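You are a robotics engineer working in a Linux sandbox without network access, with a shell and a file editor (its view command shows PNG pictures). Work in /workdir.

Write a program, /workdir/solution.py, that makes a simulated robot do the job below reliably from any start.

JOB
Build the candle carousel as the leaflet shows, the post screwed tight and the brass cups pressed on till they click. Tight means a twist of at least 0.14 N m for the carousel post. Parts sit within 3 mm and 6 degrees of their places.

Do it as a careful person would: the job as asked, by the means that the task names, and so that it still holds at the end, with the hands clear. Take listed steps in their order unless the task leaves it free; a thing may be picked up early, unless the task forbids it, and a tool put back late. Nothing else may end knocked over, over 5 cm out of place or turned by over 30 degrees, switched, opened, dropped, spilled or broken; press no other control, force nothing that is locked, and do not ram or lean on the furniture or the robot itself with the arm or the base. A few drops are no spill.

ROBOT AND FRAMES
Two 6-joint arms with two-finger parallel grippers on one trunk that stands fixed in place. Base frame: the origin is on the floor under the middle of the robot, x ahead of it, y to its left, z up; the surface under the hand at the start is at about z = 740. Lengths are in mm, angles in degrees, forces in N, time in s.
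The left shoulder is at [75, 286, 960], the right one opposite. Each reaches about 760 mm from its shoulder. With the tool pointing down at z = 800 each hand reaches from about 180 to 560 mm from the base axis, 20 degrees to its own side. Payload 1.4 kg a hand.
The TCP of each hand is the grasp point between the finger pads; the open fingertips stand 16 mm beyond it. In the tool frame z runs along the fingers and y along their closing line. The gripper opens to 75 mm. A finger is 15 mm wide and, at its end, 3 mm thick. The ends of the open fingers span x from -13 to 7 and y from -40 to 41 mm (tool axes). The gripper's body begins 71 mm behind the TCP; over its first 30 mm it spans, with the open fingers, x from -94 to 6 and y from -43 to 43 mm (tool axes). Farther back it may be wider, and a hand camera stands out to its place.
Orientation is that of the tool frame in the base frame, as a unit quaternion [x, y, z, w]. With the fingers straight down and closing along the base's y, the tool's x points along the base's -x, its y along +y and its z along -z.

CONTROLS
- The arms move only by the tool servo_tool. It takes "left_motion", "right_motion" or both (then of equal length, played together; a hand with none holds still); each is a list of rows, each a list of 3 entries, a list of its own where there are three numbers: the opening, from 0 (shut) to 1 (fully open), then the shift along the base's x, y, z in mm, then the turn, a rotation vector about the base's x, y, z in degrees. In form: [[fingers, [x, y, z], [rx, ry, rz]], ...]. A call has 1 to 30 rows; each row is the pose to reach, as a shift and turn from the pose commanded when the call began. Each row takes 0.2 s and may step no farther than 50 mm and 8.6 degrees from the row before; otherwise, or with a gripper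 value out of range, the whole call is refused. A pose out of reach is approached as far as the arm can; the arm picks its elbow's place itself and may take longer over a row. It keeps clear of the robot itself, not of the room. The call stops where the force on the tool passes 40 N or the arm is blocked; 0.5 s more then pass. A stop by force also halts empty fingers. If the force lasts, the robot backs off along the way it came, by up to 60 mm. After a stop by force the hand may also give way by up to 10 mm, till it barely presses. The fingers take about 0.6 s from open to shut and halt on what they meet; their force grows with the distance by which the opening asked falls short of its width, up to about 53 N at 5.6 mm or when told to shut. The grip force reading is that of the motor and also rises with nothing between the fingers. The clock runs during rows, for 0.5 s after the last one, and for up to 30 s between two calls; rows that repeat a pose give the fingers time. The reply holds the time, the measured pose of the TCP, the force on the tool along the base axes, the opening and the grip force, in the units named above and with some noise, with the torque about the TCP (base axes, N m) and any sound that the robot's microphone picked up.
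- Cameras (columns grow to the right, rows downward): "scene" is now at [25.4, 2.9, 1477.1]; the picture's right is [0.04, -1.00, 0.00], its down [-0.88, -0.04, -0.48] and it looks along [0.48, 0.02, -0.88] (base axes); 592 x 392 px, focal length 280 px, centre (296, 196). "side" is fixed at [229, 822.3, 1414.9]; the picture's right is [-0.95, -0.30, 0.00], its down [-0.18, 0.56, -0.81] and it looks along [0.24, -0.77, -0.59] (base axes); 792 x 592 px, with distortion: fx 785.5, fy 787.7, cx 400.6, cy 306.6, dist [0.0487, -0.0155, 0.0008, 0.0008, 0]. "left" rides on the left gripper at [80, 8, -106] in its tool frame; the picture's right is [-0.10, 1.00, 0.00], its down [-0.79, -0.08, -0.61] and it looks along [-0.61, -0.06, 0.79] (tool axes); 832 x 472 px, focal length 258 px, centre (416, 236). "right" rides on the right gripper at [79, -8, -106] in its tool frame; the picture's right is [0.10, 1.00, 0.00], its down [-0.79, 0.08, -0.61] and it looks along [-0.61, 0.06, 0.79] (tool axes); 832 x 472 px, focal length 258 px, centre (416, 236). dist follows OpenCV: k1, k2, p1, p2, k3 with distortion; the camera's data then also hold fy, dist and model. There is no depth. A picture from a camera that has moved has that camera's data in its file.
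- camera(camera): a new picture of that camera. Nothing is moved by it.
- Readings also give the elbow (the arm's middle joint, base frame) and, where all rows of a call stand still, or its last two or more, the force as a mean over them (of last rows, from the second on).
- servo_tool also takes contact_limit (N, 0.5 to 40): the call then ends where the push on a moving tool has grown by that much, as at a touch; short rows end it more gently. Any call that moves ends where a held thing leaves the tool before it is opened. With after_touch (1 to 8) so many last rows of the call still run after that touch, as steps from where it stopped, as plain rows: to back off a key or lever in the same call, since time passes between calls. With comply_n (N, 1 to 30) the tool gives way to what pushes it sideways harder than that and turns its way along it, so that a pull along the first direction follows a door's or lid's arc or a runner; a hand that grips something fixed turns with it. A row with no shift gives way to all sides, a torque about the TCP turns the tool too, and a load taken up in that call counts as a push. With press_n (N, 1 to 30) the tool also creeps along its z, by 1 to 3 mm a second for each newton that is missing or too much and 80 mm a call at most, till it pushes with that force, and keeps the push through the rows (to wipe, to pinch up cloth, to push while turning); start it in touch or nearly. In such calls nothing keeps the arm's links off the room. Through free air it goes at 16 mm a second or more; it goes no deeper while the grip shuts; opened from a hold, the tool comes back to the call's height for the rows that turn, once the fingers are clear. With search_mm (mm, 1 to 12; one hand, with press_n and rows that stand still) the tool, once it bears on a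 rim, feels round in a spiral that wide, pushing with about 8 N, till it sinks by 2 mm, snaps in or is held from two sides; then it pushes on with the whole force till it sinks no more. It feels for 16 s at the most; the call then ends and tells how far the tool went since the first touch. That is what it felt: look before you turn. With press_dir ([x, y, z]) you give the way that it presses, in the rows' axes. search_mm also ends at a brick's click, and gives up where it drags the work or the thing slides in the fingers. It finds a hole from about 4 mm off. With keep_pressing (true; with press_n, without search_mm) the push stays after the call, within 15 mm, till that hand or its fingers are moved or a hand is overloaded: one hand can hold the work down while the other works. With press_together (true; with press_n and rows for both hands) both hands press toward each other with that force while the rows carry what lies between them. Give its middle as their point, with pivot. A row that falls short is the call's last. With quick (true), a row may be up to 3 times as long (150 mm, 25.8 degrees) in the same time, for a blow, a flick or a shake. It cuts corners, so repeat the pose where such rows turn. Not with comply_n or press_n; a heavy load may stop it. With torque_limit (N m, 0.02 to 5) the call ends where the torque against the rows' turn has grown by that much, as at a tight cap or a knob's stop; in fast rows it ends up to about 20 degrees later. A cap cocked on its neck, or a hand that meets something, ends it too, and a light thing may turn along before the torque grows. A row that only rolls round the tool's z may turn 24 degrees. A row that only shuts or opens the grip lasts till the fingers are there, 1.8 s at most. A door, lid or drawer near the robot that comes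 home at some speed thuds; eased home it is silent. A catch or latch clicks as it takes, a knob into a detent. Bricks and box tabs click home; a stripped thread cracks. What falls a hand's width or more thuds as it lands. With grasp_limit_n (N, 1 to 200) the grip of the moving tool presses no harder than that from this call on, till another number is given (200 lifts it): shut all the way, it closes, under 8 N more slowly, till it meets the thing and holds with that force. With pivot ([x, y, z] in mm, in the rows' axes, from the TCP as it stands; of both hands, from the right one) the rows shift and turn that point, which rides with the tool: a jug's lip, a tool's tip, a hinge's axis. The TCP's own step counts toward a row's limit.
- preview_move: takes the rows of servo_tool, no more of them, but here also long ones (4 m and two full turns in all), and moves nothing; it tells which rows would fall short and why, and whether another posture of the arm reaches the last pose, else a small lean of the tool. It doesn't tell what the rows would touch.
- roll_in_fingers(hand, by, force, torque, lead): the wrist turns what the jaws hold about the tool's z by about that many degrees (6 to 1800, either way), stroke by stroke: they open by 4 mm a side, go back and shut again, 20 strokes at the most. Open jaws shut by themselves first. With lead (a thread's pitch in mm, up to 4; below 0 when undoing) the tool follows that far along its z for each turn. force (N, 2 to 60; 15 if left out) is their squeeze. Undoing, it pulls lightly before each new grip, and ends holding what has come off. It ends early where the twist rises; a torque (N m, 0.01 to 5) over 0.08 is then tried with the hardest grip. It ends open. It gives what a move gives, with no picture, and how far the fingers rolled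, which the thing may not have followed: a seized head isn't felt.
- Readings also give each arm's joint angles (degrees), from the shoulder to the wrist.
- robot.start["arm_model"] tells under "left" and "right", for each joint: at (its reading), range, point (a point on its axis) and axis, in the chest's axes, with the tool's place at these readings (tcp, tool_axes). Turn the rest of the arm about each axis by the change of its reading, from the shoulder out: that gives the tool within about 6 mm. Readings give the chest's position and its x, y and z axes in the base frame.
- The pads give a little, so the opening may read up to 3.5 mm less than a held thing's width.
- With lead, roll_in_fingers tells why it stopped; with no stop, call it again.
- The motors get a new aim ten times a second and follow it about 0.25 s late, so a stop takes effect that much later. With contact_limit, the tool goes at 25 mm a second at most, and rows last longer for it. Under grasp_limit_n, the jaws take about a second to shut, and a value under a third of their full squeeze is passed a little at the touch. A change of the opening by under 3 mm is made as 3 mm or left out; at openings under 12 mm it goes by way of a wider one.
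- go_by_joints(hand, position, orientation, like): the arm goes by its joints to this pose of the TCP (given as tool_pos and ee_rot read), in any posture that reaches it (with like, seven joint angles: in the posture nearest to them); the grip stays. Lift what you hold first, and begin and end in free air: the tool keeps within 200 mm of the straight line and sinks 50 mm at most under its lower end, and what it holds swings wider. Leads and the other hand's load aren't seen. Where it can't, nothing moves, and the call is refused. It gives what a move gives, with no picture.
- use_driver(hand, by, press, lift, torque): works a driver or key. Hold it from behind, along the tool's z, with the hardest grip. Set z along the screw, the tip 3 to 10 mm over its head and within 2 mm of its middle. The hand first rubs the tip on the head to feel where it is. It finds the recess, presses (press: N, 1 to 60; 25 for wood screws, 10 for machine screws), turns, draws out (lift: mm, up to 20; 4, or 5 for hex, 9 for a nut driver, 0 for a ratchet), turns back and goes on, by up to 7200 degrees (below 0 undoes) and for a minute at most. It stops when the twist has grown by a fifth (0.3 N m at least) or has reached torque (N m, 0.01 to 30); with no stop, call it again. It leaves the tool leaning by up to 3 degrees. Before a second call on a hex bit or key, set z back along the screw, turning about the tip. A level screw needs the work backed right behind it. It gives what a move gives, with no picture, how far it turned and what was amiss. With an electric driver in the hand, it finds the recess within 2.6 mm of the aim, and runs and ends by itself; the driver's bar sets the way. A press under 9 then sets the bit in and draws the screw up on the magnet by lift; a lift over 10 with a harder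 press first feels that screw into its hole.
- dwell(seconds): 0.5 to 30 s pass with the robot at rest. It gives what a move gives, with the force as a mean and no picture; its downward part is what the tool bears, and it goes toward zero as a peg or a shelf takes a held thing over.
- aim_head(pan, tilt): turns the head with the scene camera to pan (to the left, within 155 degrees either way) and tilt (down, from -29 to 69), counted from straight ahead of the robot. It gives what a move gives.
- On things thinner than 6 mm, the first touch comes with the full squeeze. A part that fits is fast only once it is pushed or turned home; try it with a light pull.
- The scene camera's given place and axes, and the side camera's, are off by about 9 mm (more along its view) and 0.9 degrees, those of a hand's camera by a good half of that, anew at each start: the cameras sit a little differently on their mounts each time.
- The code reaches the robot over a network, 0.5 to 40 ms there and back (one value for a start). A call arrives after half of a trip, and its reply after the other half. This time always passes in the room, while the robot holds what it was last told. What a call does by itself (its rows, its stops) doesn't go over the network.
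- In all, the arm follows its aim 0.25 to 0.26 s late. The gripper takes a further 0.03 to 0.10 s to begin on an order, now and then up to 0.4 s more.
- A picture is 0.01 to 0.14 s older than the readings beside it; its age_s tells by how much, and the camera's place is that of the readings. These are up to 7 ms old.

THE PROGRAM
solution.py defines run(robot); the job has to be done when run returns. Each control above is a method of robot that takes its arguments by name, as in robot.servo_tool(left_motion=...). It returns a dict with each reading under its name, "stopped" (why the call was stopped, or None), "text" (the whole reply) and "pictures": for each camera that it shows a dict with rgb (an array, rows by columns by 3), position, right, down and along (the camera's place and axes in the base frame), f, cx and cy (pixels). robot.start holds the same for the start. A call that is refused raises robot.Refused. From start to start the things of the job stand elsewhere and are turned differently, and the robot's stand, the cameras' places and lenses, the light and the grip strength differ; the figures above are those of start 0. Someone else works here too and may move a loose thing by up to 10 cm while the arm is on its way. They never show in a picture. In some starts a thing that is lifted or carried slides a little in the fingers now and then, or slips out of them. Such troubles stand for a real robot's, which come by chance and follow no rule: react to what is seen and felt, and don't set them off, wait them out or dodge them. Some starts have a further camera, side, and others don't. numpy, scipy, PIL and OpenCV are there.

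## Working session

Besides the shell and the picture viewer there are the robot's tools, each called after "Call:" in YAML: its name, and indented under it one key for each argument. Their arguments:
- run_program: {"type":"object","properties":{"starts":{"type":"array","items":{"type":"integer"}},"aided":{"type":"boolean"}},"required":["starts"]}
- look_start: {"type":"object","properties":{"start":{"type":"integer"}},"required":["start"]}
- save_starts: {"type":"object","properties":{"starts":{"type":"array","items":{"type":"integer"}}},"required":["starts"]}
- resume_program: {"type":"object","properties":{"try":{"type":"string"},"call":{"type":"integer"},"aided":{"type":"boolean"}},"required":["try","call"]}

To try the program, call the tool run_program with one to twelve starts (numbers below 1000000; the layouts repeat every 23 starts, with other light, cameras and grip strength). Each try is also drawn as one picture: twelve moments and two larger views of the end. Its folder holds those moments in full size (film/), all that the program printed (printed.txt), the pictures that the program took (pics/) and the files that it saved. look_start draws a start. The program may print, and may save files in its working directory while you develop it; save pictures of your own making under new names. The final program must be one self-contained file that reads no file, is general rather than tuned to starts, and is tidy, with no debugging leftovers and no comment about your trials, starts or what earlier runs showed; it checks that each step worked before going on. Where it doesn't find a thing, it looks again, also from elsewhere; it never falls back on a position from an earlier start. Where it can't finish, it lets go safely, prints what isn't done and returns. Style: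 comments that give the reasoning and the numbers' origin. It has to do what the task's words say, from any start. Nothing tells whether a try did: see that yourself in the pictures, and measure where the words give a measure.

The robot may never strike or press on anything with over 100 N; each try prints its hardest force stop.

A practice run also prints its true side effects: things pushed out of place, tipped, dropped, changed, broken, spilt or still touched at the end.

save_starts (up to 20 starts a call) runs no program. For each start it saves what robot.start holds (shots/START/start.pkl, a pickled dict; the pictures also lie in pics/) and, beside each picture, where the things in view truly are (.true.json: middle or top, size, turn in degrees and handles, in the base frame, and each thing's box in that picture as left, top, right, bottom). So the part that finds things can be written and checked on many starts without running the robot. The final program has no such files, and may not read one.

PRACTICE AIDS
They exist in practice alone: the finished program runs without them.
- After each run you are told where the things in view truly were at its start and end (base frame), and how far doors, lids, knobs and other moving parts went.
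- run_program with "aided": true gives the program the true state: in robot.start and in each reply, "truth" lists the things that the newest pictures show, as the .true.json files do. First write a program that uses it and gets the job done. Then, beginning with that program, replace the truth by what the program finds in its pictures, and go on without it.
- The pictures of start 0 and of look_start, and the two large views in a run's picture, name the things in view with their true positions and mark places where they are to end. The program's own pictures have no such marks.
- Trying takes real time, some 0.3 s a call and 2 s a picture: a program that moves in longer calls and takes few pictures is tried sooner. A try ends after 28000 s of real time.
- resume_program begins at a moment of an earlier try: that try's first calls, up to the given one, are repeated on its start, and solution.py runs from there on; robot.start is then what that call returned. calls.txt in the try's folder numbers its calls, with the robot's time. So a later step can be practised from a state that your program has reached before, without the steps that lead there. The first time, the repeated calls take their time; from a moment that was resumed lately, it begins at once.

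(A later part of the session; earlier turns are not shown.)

```bash
cd /workdir && cat src/d_arm.py src/e_calibrate.py src/f_parts.py
```

```text
# ---------------------------------------------------------------------------------------------
# Arms. Link lengths and joint ranges are those of robot.start["arm_model"]; a posture is the
# six joints that move. `side` is 1 for the left arm and -1 for the right.
# ---------------------------------------------------------------------------------------------

LINKS = np.array([[60, 0, 960], [20, 0, 0], [0, 0, 264.05], [245.05, 0, 60], [74, 0, 0],
                  [0, 0, 0]])
WRIST = np.array([-44.05, 0, -166.3])  # where the last two axes cross, in the tool frame
FLANGE = shift([166.3, 0, -44.05]) @ turn(90 * Y)
# The elbow is straight at 13.8. Under about 31 the hand drifts by centimetres that the readings
# don't show, so it is kept above that.
LOWEST = np.array([-148, -88, 32, -88, 2, -118.0])
HIGHEST = np.array([173, 118, 175, 88, 178, 118.0])
PLATFORM = np.array([160.0, 893.0])  # front edge (x) and top (z) of the slab that bears the arms


def joint_axes(side):
    return np.array([-side * Z, Y, Y, Y, side * Z, -side * X])


def link_poses(side, postures):
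    """The poses of the six links and of the tool, for one posture or an array of them."""
    angles = np.asarray(postures, float) - [0, 0, 90, 0, 90, 0]
    pose, poses = shift(300 * side * Y), []
    for k, axis in enumerate(joint_axes(side)):
        step = np.broadcast_to(shift(LINKS[k]), angles.shape[:-1] + (4, 4)).copy()
        cross, angle = np.cross(np.eye(3), axis), np.radians(angles[..., k, None, None])
        step[..., :3, :3] += np.sin(angle) * cross + (1 - np.cos(angle)) * (cross @ cross)
        pose = pose @ step
        poses.append(pose)
    return np.stack(poses + [pose @ FLANGE], axis=-3)


def forward(side, postures):
    return link_poses(side, postures)[..., 6, :, :]


def joint_room(postures):
    return np.minimum(postures - LOWEST, HIGHEST - postures).min(-1)


def inverse(side, poses):
    """The elbow-up posture for each tool pose, and the degrees left to the nearest joint stop."""
    upper, lower = LINKS[2, 2], norm(LINKS[3])
    bend = np.arctan2(LINKS[3, 2], LINKS[3, 0])
    wrist = poses[..., :3, :3] @ WRIST + poses[..., :3, 3] - LINKS[0] - 300 * side * Y
    bearing = np.arctan2(wrist[..., 1], wrist[..., 0])
    cos, sin = np.cos(bearing), np.sin(bearing)
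    ahead = cos[..., None] * poses[..., 0, :3] + sin[..., None] * poses[..., 1, :3]
    across = cos[..., None] * poses[..., 1, :3] - sin[..., None] * poses[..., 0, :3]
    dip = np.arctan2(-poses[..., 2, 2], ahead[..., 2])
    out = norm(wrist[..., :2]) - LINKS[1, 0] - LINKS[4, 0] * np.cos(dip)
    up = wrist[..., 2] + LINKS[4, 0] * np.sin(dip)
    elbow = np.arccos(np.clip((out**2 + up**2 - upper**2 - lower**2) / (2 * upper * lower), -1, 1))
    shoulder = np.arctan2(out, up) - np.arctan2(lower * np.sin(elbow), upper + lower * np.cos(elbow))
    postures = np.degrees(np.stack([
        -side * bearing, shoulder, elbow + bend, dip - shoulder - elbow - bend + np.pi / 2,
        np.pi / 2 + side * np.arcsin(np.clip(across[..., 2], -1, 1)),
        -side * np.arctan2(across[..., 0], across[..., 1])], axis=-1))
    return postures, joint_room(postures)


def gravity_torques(side, postures):
    """N m on each joint, from rough masses (kg) at the middles of the links."""
    links = link_poses(side, postures)
    at = links[..., :3, 3]
    masses = [(1.4, (at[..., 1, :] + at[..., 2, :]) / 2), (1.0, (at[..., 2, :] + at[..., 3, :]) / 2),
              (0.45, (at[..., 3, :] + at[..., 4, :]) / 2),
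              (0.4, (links[..., 6, :, :] @ [-44, 0, -146, 1])[..., :3]),
              (0.75, (links[..., 6, :, :] @ [-36, 0, -91, 1])[..., :3])]
    return np.stack([
        sum((np.cross(centre - at[..., k, :], -9.81e-3 * mass * Z)
             * (links[..., k, :3, :3] @ axis)).sum(-1) for mass, centre in masses[max(k - 1, 0):])
        for k, axis in enumerate(joint_axes(side))], axis=-1)


def densify(postures, step):
    return np.vstack([np.linspace(a, b, int(np.abs(b - a).max() / step) + 2)[:-1]
                      for a, b in zip(postures, postures[1:])] + [postures[-1]])


def straight(start, goal, point=(0, 0, 0)):
    """Poses along the way on which a point of the tool goes straight; the start is left out."""
    step = gap(goal, start, point)
    count = int(max(norm(step[:3]) / 10, norm(step[3:]) / 4)) + 1
    return np.array([twist(step * k / count, apply(start, point)) @ start
                     for k in range(1, count + 1)])


def camera_pose(picture):
    pose = shift(picture["position"])
    u, _, v = np.linalg.svd(np.c_[picture["right"], picture["down"], picture["along"]])
    pose[:3, :3] = u @ v
    return pose


class Arm:
    """One arm. Poses are true poses unless they are called readings or aims; postures are
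    always as the motors count them."""

    # What separates the readings from the truth: six joint offsets, each joint's sag in degrees
    # per N m, and a twist of the arm's foot. Means and sigmas, from calibrating a dozen arms.
    TYPICAL = np.array([0, 0.5, -0.5, 0, 0, 0, 0, 0.03, 0.03, 0.4, 0.6, 0, 0, 0, 0, 0, -1.2, 0])
    DOUBT = np.array([0.6, 1, 1, 2.5, 2.5, 2.5, 0.01, 0.03, 0.05, 0.25, 0.3, 0.01,
                      12, 6, 6, 0.3, 0.4, 0.01])

    def __init__(self, robot, name):
        self.robot, self.name = robot, name
        self.side = 1 if name == "left" else -1
        self.shoulder = LINKS[0] + 300 * self.side * Y
        self.errors = self.TYPICAL
        self.opening = 75.0
        self.note(robot.start)
        self.aim = self.reading
        self.given_mount = inv(self.reading) @ camera_pose(robot.start["pictures"][name])
        self.mount = self.given_mount

    def note(self, reply):
        self.reply = reply
        self.reading = shift(reply[self.name + "_tool_pos"])
        self.reading[:3, :3] = Rotation.from_quat(reply[self.name + "_ee_rot"]).as_matrix()
        self.width = reply[self.name + "_gripper_width"]
        self.force = np.array(reply[self.name + "_contact_force"])
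        self.moment = np.array(reply[self.name + "_moment"])

    def joint_errors(self, postures):
        return self.errors[:6] + self.errors[6:12] * gravity_torques(self.side, postures)

    def links(self, postures):
        return (twist(self.errors[12:], self.shoulder)
                @ link_poses(self.side, postures + self.joint_errors(postures)))

    def tool(self, postures):
        return self.links(postures)[..., 6, :, :]

    def true(self, readings):
        return self.tool(inverse(self.side, readings)[0])

    def solve(self, poses):
        """Postures for tool poses, and the degrees that each leaves to the nearest joint stop."""
        joints = inverse(self.side, inv(twist(self.errors[12:], self.shoulder)) @ poses)[0]
        postures = joints - self.joint_errors(joints - self.errors[:6])
        return postures, joint_room(postures)

    @property
    def pose(self):
        return self.true(self.reading)

    @property
    def posture(self):
        return inverse(self.side, self.reading)[0]

    def look(self):
        picture = self.robot.camera(camera=self.name)["pictures"][self.name]
        self.reading = camera_pose(picture) @ inv(self.given_mount)
        shot = Shot(picture, np.eye(4))
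        shot.arm, shot.reading, shot.width = self, self.reading, self.width
        return self.place(shot)

    def place(self, shot):
        """Gives one of this arm's pictures its pose and its blind area, by the calibration."""
        shot.tool = self.true(shot.reading)
        shot.eye = shot.tool @ self.mount
        shot.hidden = shot.mask(gripper(shot.width), shot.tool, 2).astype(np.float32)
        return shot

    def send(self, aims, **options):
        """Commands rows of poses as the motors read them; returns why it stopped, if it did."""
        for first in range(0, len(aims), 30):
            batch = aims[first:first + 30]
            rows = [[self.opening / 75, *gap(aim, self.aim).reshape(2, 3).tolist()]
                    for aim in batch]
            self.note(self.robot.servo_tool(**{self.name + "_motion": rows}, **options))
            crept = "press_n" in options or "comply_n" in options
            self.aim = self.reading if self.reply["stopped"] or crept else batch[-1]
            if self.reply["stopped"]:
                return self.reply["stopped"]
        return None

    def follow(self, postures, pace=1.0, **options):
        """Goes through postures at that share of the top speed, easing in and out so that the
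        soft joints don't swing on."""
        fine = densify(np.vstack([inverse(self.side, self.aim)[0], postures]), 0.5)
        poses = forward(self.side, fine)
        length = np.r_[0, np.cumsum(np.maximum.reduce([
            norm(np.diff(poses[:, :3, 3], axis=0)) / 42, norm(rotvec(poses[1:] @ inv(poses[:-1]))) / 8,
            np.abs(np.diff(fine, axis=0))[:, :4].max(1) / 6]))]
        for count in itertools.count(1):
            k = np.arange(1, count + 1)
            done = np.cumsum(np.minimum.reduce([np.full(count, pace), 0.35 * k, 0.2 * k[::-1]]))
            if done[-1] >= length[-1]:
                break
        stopped = self.send(forward(self.side, np.column_stack(
            [np.interp(done / done[-1] * length[-1], length, joint) for joint in fine.T])), **options)
        if length[-1] > 3:  # a press leaves the true aim unknown; on average it is the reading
            self.aim = shift(0.3 * gap(self.reading, self.aim)[:3]) @ self.aim
        return stopped

    def move(self, goal, pace=0.4, **options):
        return self.follow(self.solve(straight(self.pose, goal))[0], pace, **options)

    def settle(self, goal, within=(0.5, 0.5, 1.5), tries=4):
        """Friction leaves the hand a few mm off its aim, so the aim is moved by what is missing."""
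        for _ in range(tries):
            miss = gap(goal, self.pose)
            if (np.abs(miss[:3]) < within).all() and norm(miss[3:]) < 1:
                return
            miss = np.clip(0.8 * miss, -4, 4)
            if self.send([twist(miss, self.aim[:3, 3]) @ self.aim]):
                return

    def grip(self, opening, force=200):
        self.opening = opening
        self.send([self.aim] * 2, grasp_limit_n=force)


# ---------------------------------------------------------------------------------------------
# Calibration
# ---------------------------------------------------------------------------------------------

# The part of the table that the arms can reach, as a grid.
CORNER, CELL, GRID = np.array([120.0, -680.0]), 4.0, (180, 360)
RIM = Shape("brown", BASE.pieces)


def find_mount(arm, shots):
    """Where the camera truly sits on the hand, from how the open fingers show in it."""
    views = [Shot({"rgb": s.raw, "f": s.f, "cx": s.centre[0] + 0.5, "cy": s.centre[1] + 0.5},
                  arm.given_mount) for s in shots]
    for view in views:
        view.hidden[int(view.centre[1] + 0.21 * view.f):] = 1  # the sliders begin here
    fit = Fit(views, fingers(shots[0].width), np.eye(4), [4, 4, 5, 0.35, 0.35, 0.35],
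              (14, 10, 7, 5, 4, 3, 2))
    if fit.share < 0.4:
        raise Trouble(f"the {arm.name} camera does not show the fingers")
    arm.mount = inv(fit.pose) @ arm.given_mount


def spot_base(shots):
    """The base anywhere on the table: the one brown disc that is 200 mm wide."""
    seen = sum(s.flat(1 - s.hidden, TABLE + 15, CORNER, GRID, CELL) for s in shots)
    brown = sum(s.flat((s.colour("brown") - s.colour("table")) * (1 - s.hidden), TABLE + 15,
                       CORNER, GRID, CELL) for s in shots) / (seen + 0.01)
    radius = np.hypot(*np.mgrid[-30:31, -30:31]) * CELL
    disc = np.float32(radius < 95) - ((radius > 105) & (radius < 120))
    score = cv2.filter2D(brown, -1, disc, borderType=cv2.BORDER_CONSTANT)
    return shift([*(CORNER + CELL * np.array(np.unravel_index(score.argmax(), GRID))), TABLE])


def fit_base(shot, guess, spread, reaches):
    """The base in one picture, whichever way it is turned; None if it isn't clearly there."""
    rim = Fit([shot], RIM, guess, spread, reaches)
    if rim.share < 0.3:
        return None
    fit = Fit([shot], BASE, best_turn([shot], BASE, rim.pose, 90), [10, 10, 10, 3, 3, 5],
              (4, 3, 2, 2))
    return fit if fit.share > 0.55 and fit.count > 110 else None


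def calibrate(arms, shots):
    """Finds the joint errors that make all pictures agree on one base, lying on the table."""
    sightings = [(s, fit_base(s, spot_base([s]), [20, 20, 20, 3, 3, 0.1], (16, 11, 7, 5, 3)))
                 for s in shots]
    sightings = [(s, fit) for s, fit in sightings if fit]
    if not sightings:
        raise Trouble("the base is not in sight")
    middle = np.median([fit.pose[:2, 3] for _, fit in sightings], axis=0)
    turns = np.radians([4 * heading(fit.pose[:, 0]) for _, fit in sightings])
    base = shift([*middle, TABLE]) @ turn(np.angle(np.exp(1j * turns).sum(), deg=True) / 4 * Z)
    for _ in range(2):
        base = adjust_arms(arms, sightings, base)
        sightings = [(s, fit_base(s.arm.place(s), base, [5, 5, 5, 1, 1, 0.1], (6, 4, 3)))
                     for s in shots]
        sightings = [(s, fit) for s, fit in sightings if fit]
    for arm in arms:
        if sum(s.arm is arm and norm(fit.pose[:3, 3] - base[:3, 3]) < 6
               for s, fit in sightings) < 4:
            raise Trouble(f"too few pictures of the {arm.name} hand agree on the base")
    return base


def adjust_arms(arms, sightings, base):
    """One least-squares round over both arms' errors and the base's place and turn."""
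    groups = []
    for arm in arms:
        own = [(s, fit) for s, fit in sightings if s.arm is arm]
        if own:
            # The holes repeat every 90 degrees. Backlash adds about 0.6 mm and 0.15 degrees
            # to what a picture leaves open.
            seen = [inv(s.tool) @ fit.pose @ turn(90 * Z * round(
                heading((inv(fit.pose) @ base)[:, 0]) / 90)) for s, fit in own]
            scales = [np.linalg.cholesky(inv(inv(fit.information + 1e-3 * np.eye(6))
                                             + np.diag([0.6**2] * 3 + [0.15**2] * 3))).T
                      for _, fit in own]
            groups.append((arm, np.array([s.reading for s, _ in own]), np.array(seen),
                           np.array(scales)))

    def moved(x):
        return twist([x[0], x[1], 0, 0, 0, x[2]], base[:3, 3]) @ base

    def misses(x):
        target, result = moved(x), []
        for (arm, readings, seen, scales), scaled in zip(groups, np.split(x[3:], len(groups))):
            arm.errors = Arm.TYPICAL + scaled * Arm.DOUBT
            found = arm.true(readings) @ seen
            miss = np.c_[(found - target)[:, :3] @ [*BASE.middle, 1], rotvec(found @ inv(target))]
            # In the middle of the workspace the fingertips are within a few mm of their reading.
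            middle = tool_pose([400, 150 * arm.side, 800])
            result += [np.einsum("nij,nj->ni", scales, miss).ravel(), scaled,
                       gap(arm.true(middle), middle)[:3] / 3]
        return np.concatenate(result)

    x = np.zeros(3 + len(Arm.DOUBT) * len(groups))
    for loss in ("soft_l1", "cauchy"):
        x = least_squares(misses, x, loss=loss, f_scale=2.5, max_nfev=20).x
    misses(x)
    return moved(x)


# ---------------------------------------------------------------------------------------------
# The kinds of parts, and finding them
# ---------------------------------------------------------------------------------------------

def leaning(angle):
    """Which way is up, in a round part's frame, when its axis leans by this much."""
    return apply(turn(angle * Y), Z)


class Kind:
    """`rests` are the ways a part can lie: which way is up in its frame, and the heights of
    its lowest point above the table (on a rack or on the base it is not 0). They are the faces
    of the part's hull that have its centre of mass above them."""

    def __init__(self, name, shape, count, rests):
        self.name, self.shape, self.count, self.rests = name, shape, count, rests
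        self.round = shape is not VANE

    def resting(self, up, yaw=0.0, place=(0, 0), height=0.0):
        """The pose in which the part rests with its middle over a place."""
        up = unit(np.array(up, float))
        pose = turn(yaw * Z) @ turn(swing(up, Z) if up[2] > -0.999 else 180 * X)
        return shift([*(place - apply(pose, self.shape.middle)[:2]),
                      TABLE + height - apply(pose, self.shape.corners)[:, 2].min()]) @ pose


ON_SIDE, BLADE_FLAT = (0.106, -0.982, 0.159), (-0.16, -0.54, 0.83)  # the usual rests of a vane
KINDS = {kind.name: kind for kind in (
    Kind("post", POST, 1, [(Z, [0]), (leaning(92), [0, 20])]),
    Kind("tree", TREE, 4, [(Z, [0, 20]), (leaning(101), [0, 20])]),
    Kind("cup", CUP, 4, [(Z, [0, 20]), (leaning(90), [0, 20]), (-Z, [0, 20])]),
    Kind("candle", CANDLE, 4, [(Z, [0, 6]), (leaning(90), [0, 20])]),
    Kind("hub", HUB, 1, [(Z, [0, 20]), (leaning(90), [0]), (-Z, [0, 20])]),
    Kind("vane", VANE, 6, [(ON_SIDE, [0, 20]), (BLADE_FLAT, [0, 10, 20]), ((-0.05, 0, 1), [11]),
                           ((0.132, 0.991, 0), [0]), ((-0.1, 0.5, -0.86), [0, 20])]))}
LEVELS = np.arange(0, 133, CELL)  # heights above the table; the post's wood ends at 124


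class Survey:
    """Several pictures merged into a grid of small cubes over the table.

    For each colour a cube holds the pictures' vote, from 1 (all show that colour there) to -1
    (all show bare table behind it). Any other colour may be something in the way, so it counts
    only a third against.
    """

    def __init__(self, shots):
        self.shots = shots
        names = ["table", "brown", "beech", "green", "brass", "red", "birch"]
        sums = np.zeros((len(LEVELS), *GRID, len(names) + 1), np.float32)
        cells = CORNER + CELL * np.moveaxis(np.indices(GRID), 0, -1)
        for shot in shots:
            seen = 1 - shot.hidden
            layers = np.dstack([shot.colour(name) * seen for name in names] + [seen])
            nearness = np.float32(200**2 / (200**2 + norm(cells - shot.eye[:2, 3]) ** 2))
            for k, level in enumerate(LEVELS):
                flat = np.dstack([shot.flat(layers[..., c:c + 4].copy(), TABLE + level, CORNER,
                                            GRID, CELL) for c in (0, 4)])
                sums[k] += flat * nearness[..., None]
        self.shares = dict(zip(names, np.moveaxis(sums[..., :-1] / (sums[..., -1:] + 0.05), -1, 0)))

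    def votes(self, colour):
        own, table = self.shares[colour], self.shares["table"]
        return own - table - (1 - own - table) / 3

    def guesses(self, kind):
        """Resting poses in which a kind's shape covers its colour and little else, best first."""
        votes = self.votes(kind.shape.colour)
        seeds = np.argwhere(votes[:12].max(0) > 0.25)
        votes = np.pad(votes, ((0, 30), (30, 30), (30, 30)), constant_values=-1)
        strides = np.array([votes.shape[2], 1, votes[0].size])
        anchors = (seeds + 30) @ strides[:2]
        guesses = []
        for rest, (up, heights) in enumerate(kind.rests):
            yaws = [0] if kind.round and abs(up[2]) > 0.99 else range(0, 360, 8)
            poses = [kind.resting(up, yaw, height=h) for h in heights for yaw in yaws]
            scores = np.zeros((len(poses), len(seeds)))
            for score, pose in zip(scores, poses):
                for points, sign in ((kind.shape.core, 1), (kind.shape.halo, -1)):
                    cubes = np.rint((apply(pose, points) - TABLE * Z) / CELL).astype(int)
                    cubes = cubes[cubes[:, 2] >= 0]
                    score += sign * votes.ravel()[anchors[:, None] + cubes @ strides].mean(1)
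            best, left = scores.argmax(0), scores.max(0)
            for _ in range(kind.count + 4):
                if not len(left) or left.max() < 0.45:
                    break
                k = left.argmax()
                guesses.append((left[k], shift([*(CORNER + CELL * seeds[k]), 0]) @ poses[best[k]]))
                left[norm(seeds - seeds[k]) * CELL < 20] = 0
        return sorted(guesses, key=lambda guess: -guess[0])

    def confirm(self, kind, pose):
        """Fits a guess to the pictures that show it best; returns the pose and how well it fits."""
        core = apply(pose, kind.shape.core)
        showing = [(s.sees(s.project(core)).mean() - norm(s.eye[:3, 3] - core[0]) / 1000, k)
                   for k, s in enumerate(self.shots) if s.sees(s.project(core)).mean() > 0.7]
        shots = [self.shots[k] for _, k in sorted(showing, reverse=True)[:4]]
        if not shots:
            return pose, 0.0
        lean = 0.3 if kind.round and abs(pose[2, 2]) > 0.99 else 6
        pose = Fit(shots, kind.shape, pose, [4, 4, 0.3, lean, lean, 6], (5, 3, 2)).pose
        shares = sorted(Fit([s], kind.shape, pose, [1.5, 1.5, 1.5, 1, 1, 1], (3, 2)).share
                        for s in shots)
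        return pose, np.mean(shares[-3:])

    def find(self, kind, taken):
        """The poses of the parts of one kind, the surest first, leaving out those in `taken`."""
        checked = []
        for score, pose in self.guesses(kind):
            rivals = [c[0] for c in checked if overlap(kind, pose, c[1])]
            if any(overlap(kind, pose, other) for other in taken) or max(rivals + [0]) > 1.9 + score:
                continue
            pose, share = self.confirm(kind, pose)
            if score > 0.55 and share > 0.45:
                # A hub or cup looks much the same upside down, but is rarely so.
                checked.append((score + 2 * share + 0.3 * (kind.round and tilt(pose) < 10), pose))
        found = []
        for _, pose in sorted(checked, key=lambda c: -c[0]):
            if not any(overlap(kind, pose, other) for other in found):
                found.append(pose)
        return found[:kind.count - len(taken)]


def overlap(kind, pose, other):
    return (kind.shape.distance(apply(inv(other) @ pose, kind.shape.core)) < 4).mean() > 0.25
```

```bash
cd /workdir && cat src/g_world.py src/h_plan.py src/i_bench.py src/j_handle.py
```

```text
# ---------------------------------------------------------------------------------------------
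# What stands on the table, and how much room it leaves
# ---------------------------------------------------------------------------------------------

def map_clutter(shots, known):
    """Points on everything that is neither table nor part, and the cells of bare table.

    A cube is empty if pictures show bare table behind it, and nothing floats. Pixels that show
    known parts say nothing either way.
    """
    sums = np.zeros((len(LEVELS), *GRID, 3), np.float32)
    for shot in shots:
        seen = (1 - shot.hidden) * (sum(shot.mask(shape, pose, 4) for shape, pose in known) == 0)
        wood = np.maximum(shot.colour("brown"), shot.colour("beech"))
        layers = np.dstack([seen, shot.colour("table") * seen, wood * seen]).astype(np.float32)
        for k, level in enumerate(LEVELS):
            sums[k] += shot.flat(layers, TABLE + level, CORNER, GRID, CELL)
    seen, table, wood = np.moveaxis(sums, -1, 0)
    solid = table < 0.3 + 0.1 * seen
    top = np.zeros(GRID, np.uint8)
    bare = ndimage.binary_opening(~solid[0], np.ones((5, 5)))
    cv2.fillConvexPoly(top, cv2.convexHull(np.argwhere(bare)[:, ::-1].astype(np.int32)), 1)
    top = ndimage.binary_erosion(top, iterations=3, border_value=1)
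    solid[0] = ndimage.binary_opening(solid[0] & top & (seen[0] > 0.9), np.ones((2, 2)))
    for shape, pose in known:
        cells = np.argwhere(solid[0])
        near = shape.distance(apply(inv(pose), np.c_[CORNER + CELL * cells,
                                                     np.full(len(cells), TABLE + 3)])) < 3
        solid[0][tuple(cells[near].T)] = False
    heights = np.cumprod(solid, axis=0).sum(0) * CELL + CELL * solid[0]
    blobs, count = ndimage.label(solid[0])
    for blob in (blobs == k + 1 for k in range(count)):
        if blob.sum() < 40:
            heights[blob] = 92  # a small foot may bear a wire that is too thin to carve
        elif blob.sum() < 1000 and wood[0][blob].sum() > 0.5 * seen[0][blob].sum():
            heights[blob] = np.minimum(heights[blob], 21)  # the racks are 20 mm high
        elif blob.sum() > 1000:
            # A leaflet hides the table behind it. It leans back by 25 to 30 degrees.
            slope = 2.2 * CELL * np.cumsum(blob, axis=0)
            heights[blob] = np.where(heights > LEVELS[-1] + CELL, np.minimum(slope, 230),
                                     np.minimum(heights, slope + 20))[blob]
    columns = heights[..., None] > np.arange(0, 240, CELL)
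    shell = np.argwhere(columns & ~ndimage.binary_erosion(columns, border_value=1))
    return shell * CELL + [*CORNER, TABLE], top & ~solid[0]


def ball_grid(xs, ys, zs, radius):
    return np.c_[box(xs, ys, zs), np.full(len(xs) * len(ys) * len(zs), float(radius))]


def finger_balls(width):
    """Balls (x, y, z, radius) that fill the fingers, in the tool frame."""
    rows = [(14.4, 5, -2.6, 3, 1.6), (10, 4, -7, 3, 2.2), (4, 3.5, -12, 3, 2.8),
            (-3, 3, -16, 3, 3.4), (-12, 2.5, -21, 4, 4.4), (-24, 0, -24, 3, 7), (-40, -3, -33, 3, 10)]
    return np.vstack([ball_grid(np.linspace(near, far, count), [s * (width / 2 + r)], [z], r)
                      for z, near, far, count, r in rows for s in (-1, 1)])


def hand_balls(width):
    """The same for the rest of the hand: sliders, body, motor, wrist and camera."""
    slider = width / 2 + 17
    return np.vstack([
        ball_grid([-58, -40, -22, -3], [-slider, -slider / 3, slider / 3, slider], [-64], 11),
        ball_grid(np.linspace(-81, -7, 5), np.linspace(-36, 36, 5), [-86], 16),
        [[-44, 0, -118, 34], [*WRIST, 48], [88, 0, -114, 24], [55, 0, -135, 20], [20, 0, -135, 20]]])


FOREARM = np.r_[ball_grid([-180, -120, -60], [0], [-30], 50), ball_grid([0, 40], [0], [0], 50)]


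class Part:
    """A thing on the table. `home` is its pose on the base once it is built in."""

    def __init__(self, kind, pose):
        self.kind, self.shape, self.pose, self.home = kind, kind.shape, pose, None
        self.failures = np.zeros(2 * len(GRASPS[kind.name]))  # by arm and grasp


class Room:
    """Tells how far an arm keeps from everything, as things stand now."""

    AMPLE = 25.0  # more clearance than this isn't worth telling apart

    def __init__(self, clutter, base, parts):
        self.base = base[:3, 3]
        self.tree = cKDTree(np.vstack([clutter, [self.base]]
                                      + [apply(part.pose, part.shape.skin) for part in parts]))

    def from_things(self, points, reach):
        """Distances from everything but the table itself."""
        slab = np.abs(points - [0, 0, PLATFORM[1] - 30]) - [PLATFORM[0], 430, 30]
        base = np.stack([norm(points[..., :2] - self.base[:2]) - 100,
                         points[..., 2] - TABLE - 20], axis=-1)
        return np.minimum.reduce([self.tree.query(points, distance_upper_bound=reach)[0],
                                  norm(np.maximum(slab, 0)), norm(np.maximum(base, 0))])

    def around(self, poses, balls, rise=0.0):
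        """For each pose, the clearance of balls that ride on it, after lifting them by `rise`."""
        points = np.c_[balls[:, :3], np.ones(len(balls))] @ poses[..., :3, :].swapaxes(-1, -2)
        points[..., 2] += rise
        room = np.minimum(self.from_things(points, balls[:, 3].max() + self.AMPLE),
                          points[..., 2] - TABLE) - balls[:, 3]
        return np.minimum(room.min(-1), self.AMPLE)

    def clearance(self, arm, postures, width, load=None, fingers_rise=0.0):
        """For each posture. `load` is points on a held part, in the tool frame."""
        links = arm.links(postures)
        tools = links[..., 6, :, :]
        rooms = [self.around(tools, finger_balls(width), fingers_rise),
                 self.around(tools, hand_balls(width)),
                 self.around(links[..., 3, :, :], FOREARM)]
        if load is not None:
            rooms.append(self.around(tools, np.c_[load, np.full(len(load), 2.0)]))
        return np.min(rooms, axis=0)


# ---------------------------------------------------------------------------------------------
# Planning: which hand takes which part how, and where it is set down on the way if need be
# ---------------------------------------------------------------------------------------------

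PAD = np.array([0.5, 0, 11.5])  # the middle of the pads' ends, 4.5 mm short of the tips
SPINS = np.array([turn(a * Z) for a in range(0, 360, 12)])


class Grasp:
    """`pose` is the tool in the part's frame, `width` what lies between the pads."""

    def __init__(self, at, orientation, pitch, width, gap_, cost):
        self.pose = shift(at) @ orientation @ tool_pose(np.zeros(3), 0, pitch) @ shift(-PAD)
        self.width, self.opening, self.cost = width, width + 2 * gap_, cost


def round_grasps(height, width, steepest=45):
    """Across the axis. Pitches beyond `steepest` only serve to turn a fallen part over."""
    pitches = [-45, -30, -15, 0, 10, 20, 30, 38, 45, 55, 75, 90, 105, 125, 135, 150, 170, 195, 225]
    return [Grasp(height * Z, np.eye(4), pitch, width, 7,
                  min(abs(pitch - 15) / 40, 1) + (abs(pitch) > steepest)) for pitch in pitches]


def vane_grasps():
    """The bar by its sides from above, as it has to be put in, or by its top and bottom.

    With the camera on the tenon's side, the tenon and its slot are in view.
    """
    grasps = []
    for yaw, pitch in itertools.product((0, 180), (-20, 0, 15, 28, 38)):
        cost = abs(pitch - 10) / 50
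        grasps.append(Grasp([11 if yaw == 0 else 16, 0, 8.5], turn(yaw * Z), pitch, 10, 5,
                            cost + yaw / 150))
        for side in (-1, 1):
            grasps.append(Grasp([21 if yaw else 19, 2 * side, 6],
                                turn(-90 * side * X) @ turn(yaw * Z), pitch, 12, 5, cost))
    return grasps


# Trees are held by their widest tier, the post by its neck.
GRASPS = {"post": round_grasps(90, 16.5), "tree": round_grasps(20, 28), "cup": round_grasps(10, 24),
          "candle": round_grasps(45, 14, 60), "hub": round_grasps(18, 56), "vane": vane_grasps()}


def way_out(tools):
    """The steepest way up on which open fingers stay beside what they have let go."""
    closing = tools[..., :3, 1]
    return unit(Z - closing * closing[..., 2:])


def lifted(tools, distance):
    tools = tools.copy()
    tools[..., :3, 3] += distance * way_out(tools)
    return tools


def stances(arm, kind, poses, room):
    """For each pose of a part and each grasp: the cost of the best stance, and its tool pose."""
    spins = SPINS if kind.round else SPINS[:1]
    costs, best = [], []
    for grasp in GRASPS[kind.name]:
        tools = (np.array(poses)[:, None] @ spins @ grasp.pose).reshape(-1, 4, 4)
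        cost = np.full(len(tools), np.inf)
        k = np.flatnonzero((tools[:, 2, 2] < -0.4) & (np.abs(tools[:, 2, 1]) < (
            0.12 if kind.round else 0.85)))
        if len(k):
            postures, slack = arm.solve(tools[k])
            above, slack_above = arm.solve(lifted(tools[k], 35))
            slack = np.minimum(slack, slack_above + 2)
            k, postures, above, slack = (v[slack > 3] for v in (k, postures, above, slack))
        if len(k):
            # Fingertips have to come close to what is under them, but to nothing beside them.
            free = room.clearance(arm, np.array([postures, above]), grasp.opening,
                                  fingers_rise=11).min(0)
            fits = (free > 3) & (room.around(tools[k], finger_balls(grasp.opening)) > 0.8)
            cost[k] = np.where(fits, 4 * ramp(free, 16, 3) ** 2 + 1.5 * ramp(slack, 14, 3) ** 2
                               + np.abs(postures[:, 5]) / 400, np.inf)
        cost = cost.reshape(len(poses), -1)
        costs.append(cost.min(1) + grasp.cost / 2)
        best.append(tools.reshape(len(poses), -1, 4, 4)[np.arange(len(poses)), cost.argmin(1)])
    return np.stack(costs, axis=1), np.stack(best, axis=1)


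def resting_places(kind, part, room, bare):
    """Poses on free spots of the table in which the part can be set down, with their risks."""
    spots = box(range(220, 600, 20), range(-400, 401, 20), [TABLE + 20])
    cells = tuple(np.int32((spots[:, :2] - CORNER) / CELL).T)
    free = np.minimum(room.from_things(spots, 99), CELL * ndimage.distance_transform_edt(bare)[cells])
    # Roomy spots that both arms reach are best; they are taken well apart.
    merit = np.minimum(free, 80) - norm(spots[:, :2] - [340, 0]) / 10
    places = [apply(part.pose, kind.shape.middle)[:2]]
    while len(places) < 14 and merit.max() > -99:
        places.append(spots[merit.argmax(), :2])
        merit[(norm(spots[:, :2] - places[-1]) < 55) | (free < 28)] = -np.inf
    if kind.round:
        rests = [(Z, 0, [0])]
        if tilt(part.pose) > 20:
            rests.append((kind.rests[1][0], 1, range(0, 360, 30)))
    else:
        rests = [(up, 0, range(0, 360, 24)) for up in (BLADE_FLAT, ON_SIDE)]
    poses = np.array([kind.resting(up, yaw, place) for up, _, yaws in rests for yaw in yaws
                      for place in places])
    risks = np.array([risk for _, risk, yaws in rests for _ in yaws for _ in places], float)
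    points = np.c_[kind.shape.core, np.ones(len(kind.shape.core))] @ poses[:, :3].swapaxes(1, 2)
    free = np.minimum(room.from_things(points, 30), norm(points[..., :2] - room.base[:2]) - 100)
    free = free.min(1) - 3
    cells = np.clip(np.int32((points[..., :2] - CORNER) / CELL), 0, np.subtract(GRID, 1))
    good = (free > 8) & bare[cells[..., 0], cells[..., 1]].all(1)
    return list(poses[good]), (risks + ramp(free, 20, 8))[good]


class Leg:
    """One carry: an arm takes the part with `grasp` at tool pose `take` and lets go at `put`."""

    EFFORT = 2.0  # a further carry is worth this much in stance costs

    def __init__(self, arms, part, seats, room, places=(), risks=()):
        """The first carry of the cheapest chain from the part's pose to any of the seats."""
        poses = [part.pose, *seats, *places]
        costs, tools = (np.concatenate(both, axis=1) for both in zip(*(
            stances(arm, part.kind, poses, room) for arm in arms)))
        costs[0] += part.failures
        to_go = np.r_[np.inf, np.zeros(len(seats)), np.full(len(places), np.inf)]
        for _ in range(4):
            onward = costs + (costs + to_go[:, None]).min(0) + self.EFFORT
            to_go[1 + len(seats):] = onward[1 + len(seats):].min(1) + risks
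        self.choice = onward[0].argmin()
        goal = (costs[:, self.choice] + to_go).argmin()
        grasps = GRASPS[part.kind.name]
        self.cost, self.part = onward[0].min(), part
        self.arm, self.grasp = arms[self.choice // len(grasps)], grasps[self.choice % len(grasps)]
        self.take, self.put = tools[0, self.choice], tools[goal, self.choice]
        self.goal, self.seat = poses[goal], goal - 1 if goal <= len(seats) else None


def raised(arm, posture, height):
    """Postures that take the TCP up to a height: straight up as far as the arm reaches, then
    on by turning the shoulder."""
    pose = arm.tool(posture)
    steps = [shift(dz * Z) @ pose for dz in np.arange(0, max(height - pose[2, 3], 0) + 10, 10)]
    postures, slack = arm.solve(np.array(steps))
    postures = np.vstack([posture, postures[1:][np.minimum.accumulate(slack[1:]) > 1]])
    while arm.tool(postures[-1])[2, 3] < height - 5 and postures[-1, 1] > -40:
        postures = np.vstack([postures, np.clip(postures[-1] + [0, -2, 0, 2, 0, 0], -999, HIGHEST - 1)])
    return postures


def route(arm, goal, room, load=None, over=95):
    """A way through the joints to a posture: up, across and down, no higher than it has to be.

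    Far moves keep `over` mm above the table: 95 clears any loose part, wherever it has been put.
    """
    start = arm.posture
    hang = 16 if load is None else max(16, arm.pose[2, 3] - apply(arm.pose, load)[:, 2].min())
    far = norm(gap(arm.tool(goal), arm.pose)[:3]) > 40 or np.abs(goal - start).max() > 15
    lowest = TABLE + over + hang if far else 0
    heights = [lowest, *range(int(max(lowest, 850)) + 25, 1100, 25)]
    detours = [np.zeros(6)] + [np.array([swerve, -20 * pull, 25 * pull, -5 * pull, 0, 0])
                               for pull in (1, 0, 2) for swerve in (0, -20, 20) if pull or swerve]
    ends = room.clearance(arm, np.array([start, goal]), arm.opening, load).min()
    best = (-np.inf, None)
    for detour, height in itertools.product(detours, heights):
        up, down = raised(arm, start, height), raised(arm, goal, height)[::-1]
        via = np.clip((up[-1] + down[0]) / 2 + detour, LOWEST + 1, HIGHEST - 1)
        across = densify(np.array([up[-1], via, down[0]]), 1.0)
        path = densify(np.vstack([up, across, down]), 1.0)
        if arm.tool(across)[:, 2, 3].min() < lowest - 15:
            continue
        free = room.clearance(arm, path, arm.opening, load).min()
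        if free > min(ends - 2.5, 15) and room.clearance(
                arm, across, arm.opening, load).min() > (15 if far else ends - 2.5):
            return path
        best = max(best, (free, path), key=lambda option: option[0])
    if best[0] < min(ends - 3, 5):
        raise Trouble(f"no clear way for the {arm.name} arm")
    return best[1]


# ---------------------------------------------------------------------------------------------
# Looking over the table and moving about it
# ---------------------------------------------------------------------------------------------

# TCP, yaw and pitch from which the left camera sees its half of the table and the middle, each
# place from several sides. The right arm mirrors them.
TABLE_VIEWS = [((260, 380, 965), 0, -8), ((260, 170, 965), 0, -8), ((290, 20, 945), -70, 0),
               ((470, 100, 940), -25, 10), ((500, 330, 940), 0, 10), ((430, 400, 940), -80, 0),
               ((380, 100, 940), 55, 0)]
PARKED = ((230, 430, 980), 25, 5)


def view_posture(arm, view):
    position, yaw, pitch = view
    return inverse(arm.side, tool_pose(np.multiply(position, [1, arm.side, 1]),
                                       yaw * arm.side, pitch))[0]


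def views_of(arm, point, count, height=935):
    """Postures, as unlike each other as can be, in which the camera sees a point well."""
    poses = []
    for yaw, pitch, roll, across, up in itertools.product(
            range(-120, 121, 20), (0, 15, 30), (-25, 0, 25), (-0.6, 0, 0.6), (0.25, 0.5)):
        pose = tool_pose([0, 0, height], yaw, pitch, roll)
        eye = pose @ arm.mount
        ray = unit(eye[:3, :3] @ [across, -up, 1])
        pose[:2, 3] = point[:2] - (eye[:3, 3] + ray * (TABLE + 20 - eye[2, 3]) / ray[2])[:2]
        if ray[2] < -0.6 and 270 < pose[0, 3] < 560 and pose[1, 3] * arm.side > -150:
            poses.append(pose)
    postures, slack = inverse(arm.side, np.reshape(poses, (-1, 4, 4)))
    postures, weight = postures[slack > 8], np.array([1, 1, 1, 1, 1, 0.4])
    if len(postures) <= count:
        return list(postures)
    chosen = [np.abs((postures - postures.mean(0)) * weight).sum(1).argmax()]
    while len(chosen) < count:
        chosen.append(norm((postures[:, None] - postures[chosen]) * weight).min(1).argmax())
    return sorted(postures[chosen], key=lambda posture: -posture[5])


def best_overlap(shot, shape, poses):
    """Of several poses, the one in which a shape covers its colour best in a picture."""
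    def cover(points):
        uv = shot.project(np.c_[points, np.ones(len(points))] @ poses[:, :3].swapaxes(1, 2))
        seen = sample(shot.hidden, uv) < 0.5
        return (sample(shot.colour(shape.colour), uv) * seen).sum(1) / (seen.sum(1) + 1)

    return poses[(cover(shape.core) - cover(shape.halo)).argmax()]


class Bench:
    """The two arms, and what is known of the table."""

    def __init__(self, robot):
        self.arms = [Arm(robot, name) for name in ("left", "right")]
        self.base = shift([0, 0, TABLE])
        self.clutter, self.bare = np.zeros((0, 3)), None
        self.parts = []
        self.busy = list(self.arms)  # those that are not parked

    def built(self, name=None):
        return [p for p in self.parts if p.home is not None and name in (None, p.kind.name)]

    def loose(self, name):
        return [p for p in self.parts if p.home is None and p.kind.name == name]

    def room(self, without=None):
        return Room(self.clutter, self.base, [part for part in self.parts if part is not without])

    def set_base(self, pose):
        self.base = pose
        for part in self.built():
            part.pose = pose @ part.home

    def park(self, arm):
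        if arm in self.busy:
            self.go(arm, view_posture(arm, PARKED), over=170)
            self.busy.remove(arm)

    def go(self, arm, posture, part=None, over=95):
        load = None if part is None else apply(part.held, part.shape.skin[:150])
        stopped = arm.follow(route(arm, posture, self.room(part), load, over))
        if stopped:
            raise Trouble(f"the {arm.name} arm was stopped on its way: {stopped}")

    def travel(self, arm, posture, part=None, over=95):
        """Only one arm at a time is over the table, so they never meet."""
        for other in self.arms:
            if other is not arm:
                self.park(other)
        if arm not in self.busy:
            self.busy.append(arm)
        self.go(arm, posture, part, over)

    def pictures(self, arm, postures):
        shots = []
        for posture in postures:
            if self.built("hub"):
                posture = raised(arm, posture, 985)[-1]
            self.travel(arm, posture, over=170)
            shots.append(arm.look())
        return shots

    def first_look(self):
        """Calibrates both arms and surveys the table."""
        shots = []
        for arm in self.arms:
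            own = self.pictures(arm, [view_posture(arm, view) for view in TABLE_VIEWS])
            find_mount(arm, own[:4])
            shots += [arm.place(shot) for shot in own]
            shots += self.pictures(arm, views_of(arm, spot_base(shots)[:3, 3], 5))
        self.base = calibrate(self.arms, shots)
        self.take_stock(shots)

    def take_stock(self, shots):
        """Finds all loose parts and everything that is in the way."""
        survey = Survey(shots)
        self.parts = self.built() + [
            Part(kind, pose) for name, kind in KINDS.items() if len(self.built(name)) < kind.count
            for pose in survey.find(kind, [part.pose for part in self.built(name)])]
        self.clutter, self.bare = map_clutter(
            shots, [(BASE, self.base)] + [(part.shape, part.pose) for part in self.parts])


# ---------------------------------------------------------------------------------------------
# Taking and putting
# ---------------------------------------------------------------------------------------------

def hover(arm, tool, wanted):
    """The posture that far out from a tool pose, or as far out as the arm reaches."""
    postures, slack = arm.solve(np.array([lifted(tool, d) for d in np.arange(0, wanted + 1, 5.0)]))
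    return postures[max(np.argmin(np.r_[slack, 0] > 1) - 1, 0)]


def spun_like(kind, pose, other):
    """A round part's pose, turned about its own axis to match another."""
    return pose @ turn(heading((inv(pose) @ other)[:, 0]) * Z) if kind.round else pose


class Hands(Bench):
    def sight(self, shot, part, wide):
        """Updates a loose part's pose from a close picture."""
        prior, upright = part.pose, part.kind.round and abs(part.pose[2, 2]) > 0.98
        start, lean = prior, 0.3 if upright else 4
        if wide:
            about = apply(prior, part.shape.middle)
            start = best_overlap(shot, part.shape, np.array([
                twist([x, y, 0, 0, 0, yaw], about) @ prior for x in range(-15, 16, 3)
                for y in range(-15, 16, 3) for yaw in ([0] if upright else range(-16, 17, 4))]))
        fit = Fit([shot], part.shape, start, [6, 6, 1.5, lean, lean, 6] if wide
                  else [2, 2, 1.5, lean, lean, 3], (8, 5, 3, 2, 2) if wide else (5, 3, 2, 2))
        if fit.share < 0.45:
            raise Trouble(f"a {part.kind.name} is not where it was")
        part.pose = fit.pose

    def take(self, leg):
        arm, part, grasp = leg.arm, leg.part, leg.grasp
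        tool = inv(part.pose) @ leg.take
        arm.opening = grasp.opening
        self.travel(arm, hover(arm, leg.take, 75))
        self.sight(arm.look(), part, True)
        arm.follow([hover(arm, part.pose @ tool, 60)])
        arm.move(lifted(part.pose @ tool, 14), contact_limit=20)
        self.sight(arm.look(), part, False)
        arm.move(part.pose @ tool, contact_limit=20)
        arm.settle(part.pose @ tool, (0.7, 0.7, 1))
        # The pads centre the part and square it; only what lies along them stays as it was.
        offset = gap(inv(arm.pose) @ part.pose, inv(tool), apply(tool, PAD))
        part.held = twist(offset * [1, 0, 1, 0, 1, 0], PAD) @ inv(tool)
        arm.grip(0, 25)
        if abs(arm.width - grasp.width) > 3:
            raise Trouble(f"the fingers closed to {arm.width:.1f} mm on a {part.kind.name}")
        arm.move(shift(30 * Z) @ arm.pose)

    def feel_held(self, shot, part):
        prior = shot.tool @ part.held
        fit = Fit([shot], part.shape, prior, [1, 0.5, 1, 0.7, 3, 0.7], (5, 3, 2, 2), axes=shot.tool)
        part.held = inv(shot.tool) @ fit.pose
        return fit

    def find_seat(self, shot, part, wide):
        cover = [shot.mask(part.shape, shot.tool @ part.held, 2)]
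        fit = Fit([shot], BASE, self.base, [5, 5, 3, 0.5, 0.5, 3] if wide else [2, 2, 2, 0.3, 0.3, 1],
                  (10, 6, 4, 3, 2) if wide else (4, 3, 2), covered=cover)
        self.set_base(fit.pose)

    def bring(self, leg, home, depth):
        """Takes the held part to just above its seat."""
        arm, part = leg.arm, leg.part

        def target(height):
            seat = spun_like(part.kind, self.base @ home, leg.put @ part.held)
            return shift(height * Z) @ seat @ inv(part.held)

        self.travel(arm, hover(arm, target(0), depth + 30), part)
        for height, wide in ((depth + 9, True), (depth + 3, False)):
            shot = arm.look()
            self.feel_held(shot, part)
            self.find_seat(shot, part, wide)
            arm.move(target(height), 0.2)
            arm.settle(target(height), (0.4, 0.4, 1.5))
        return target
```

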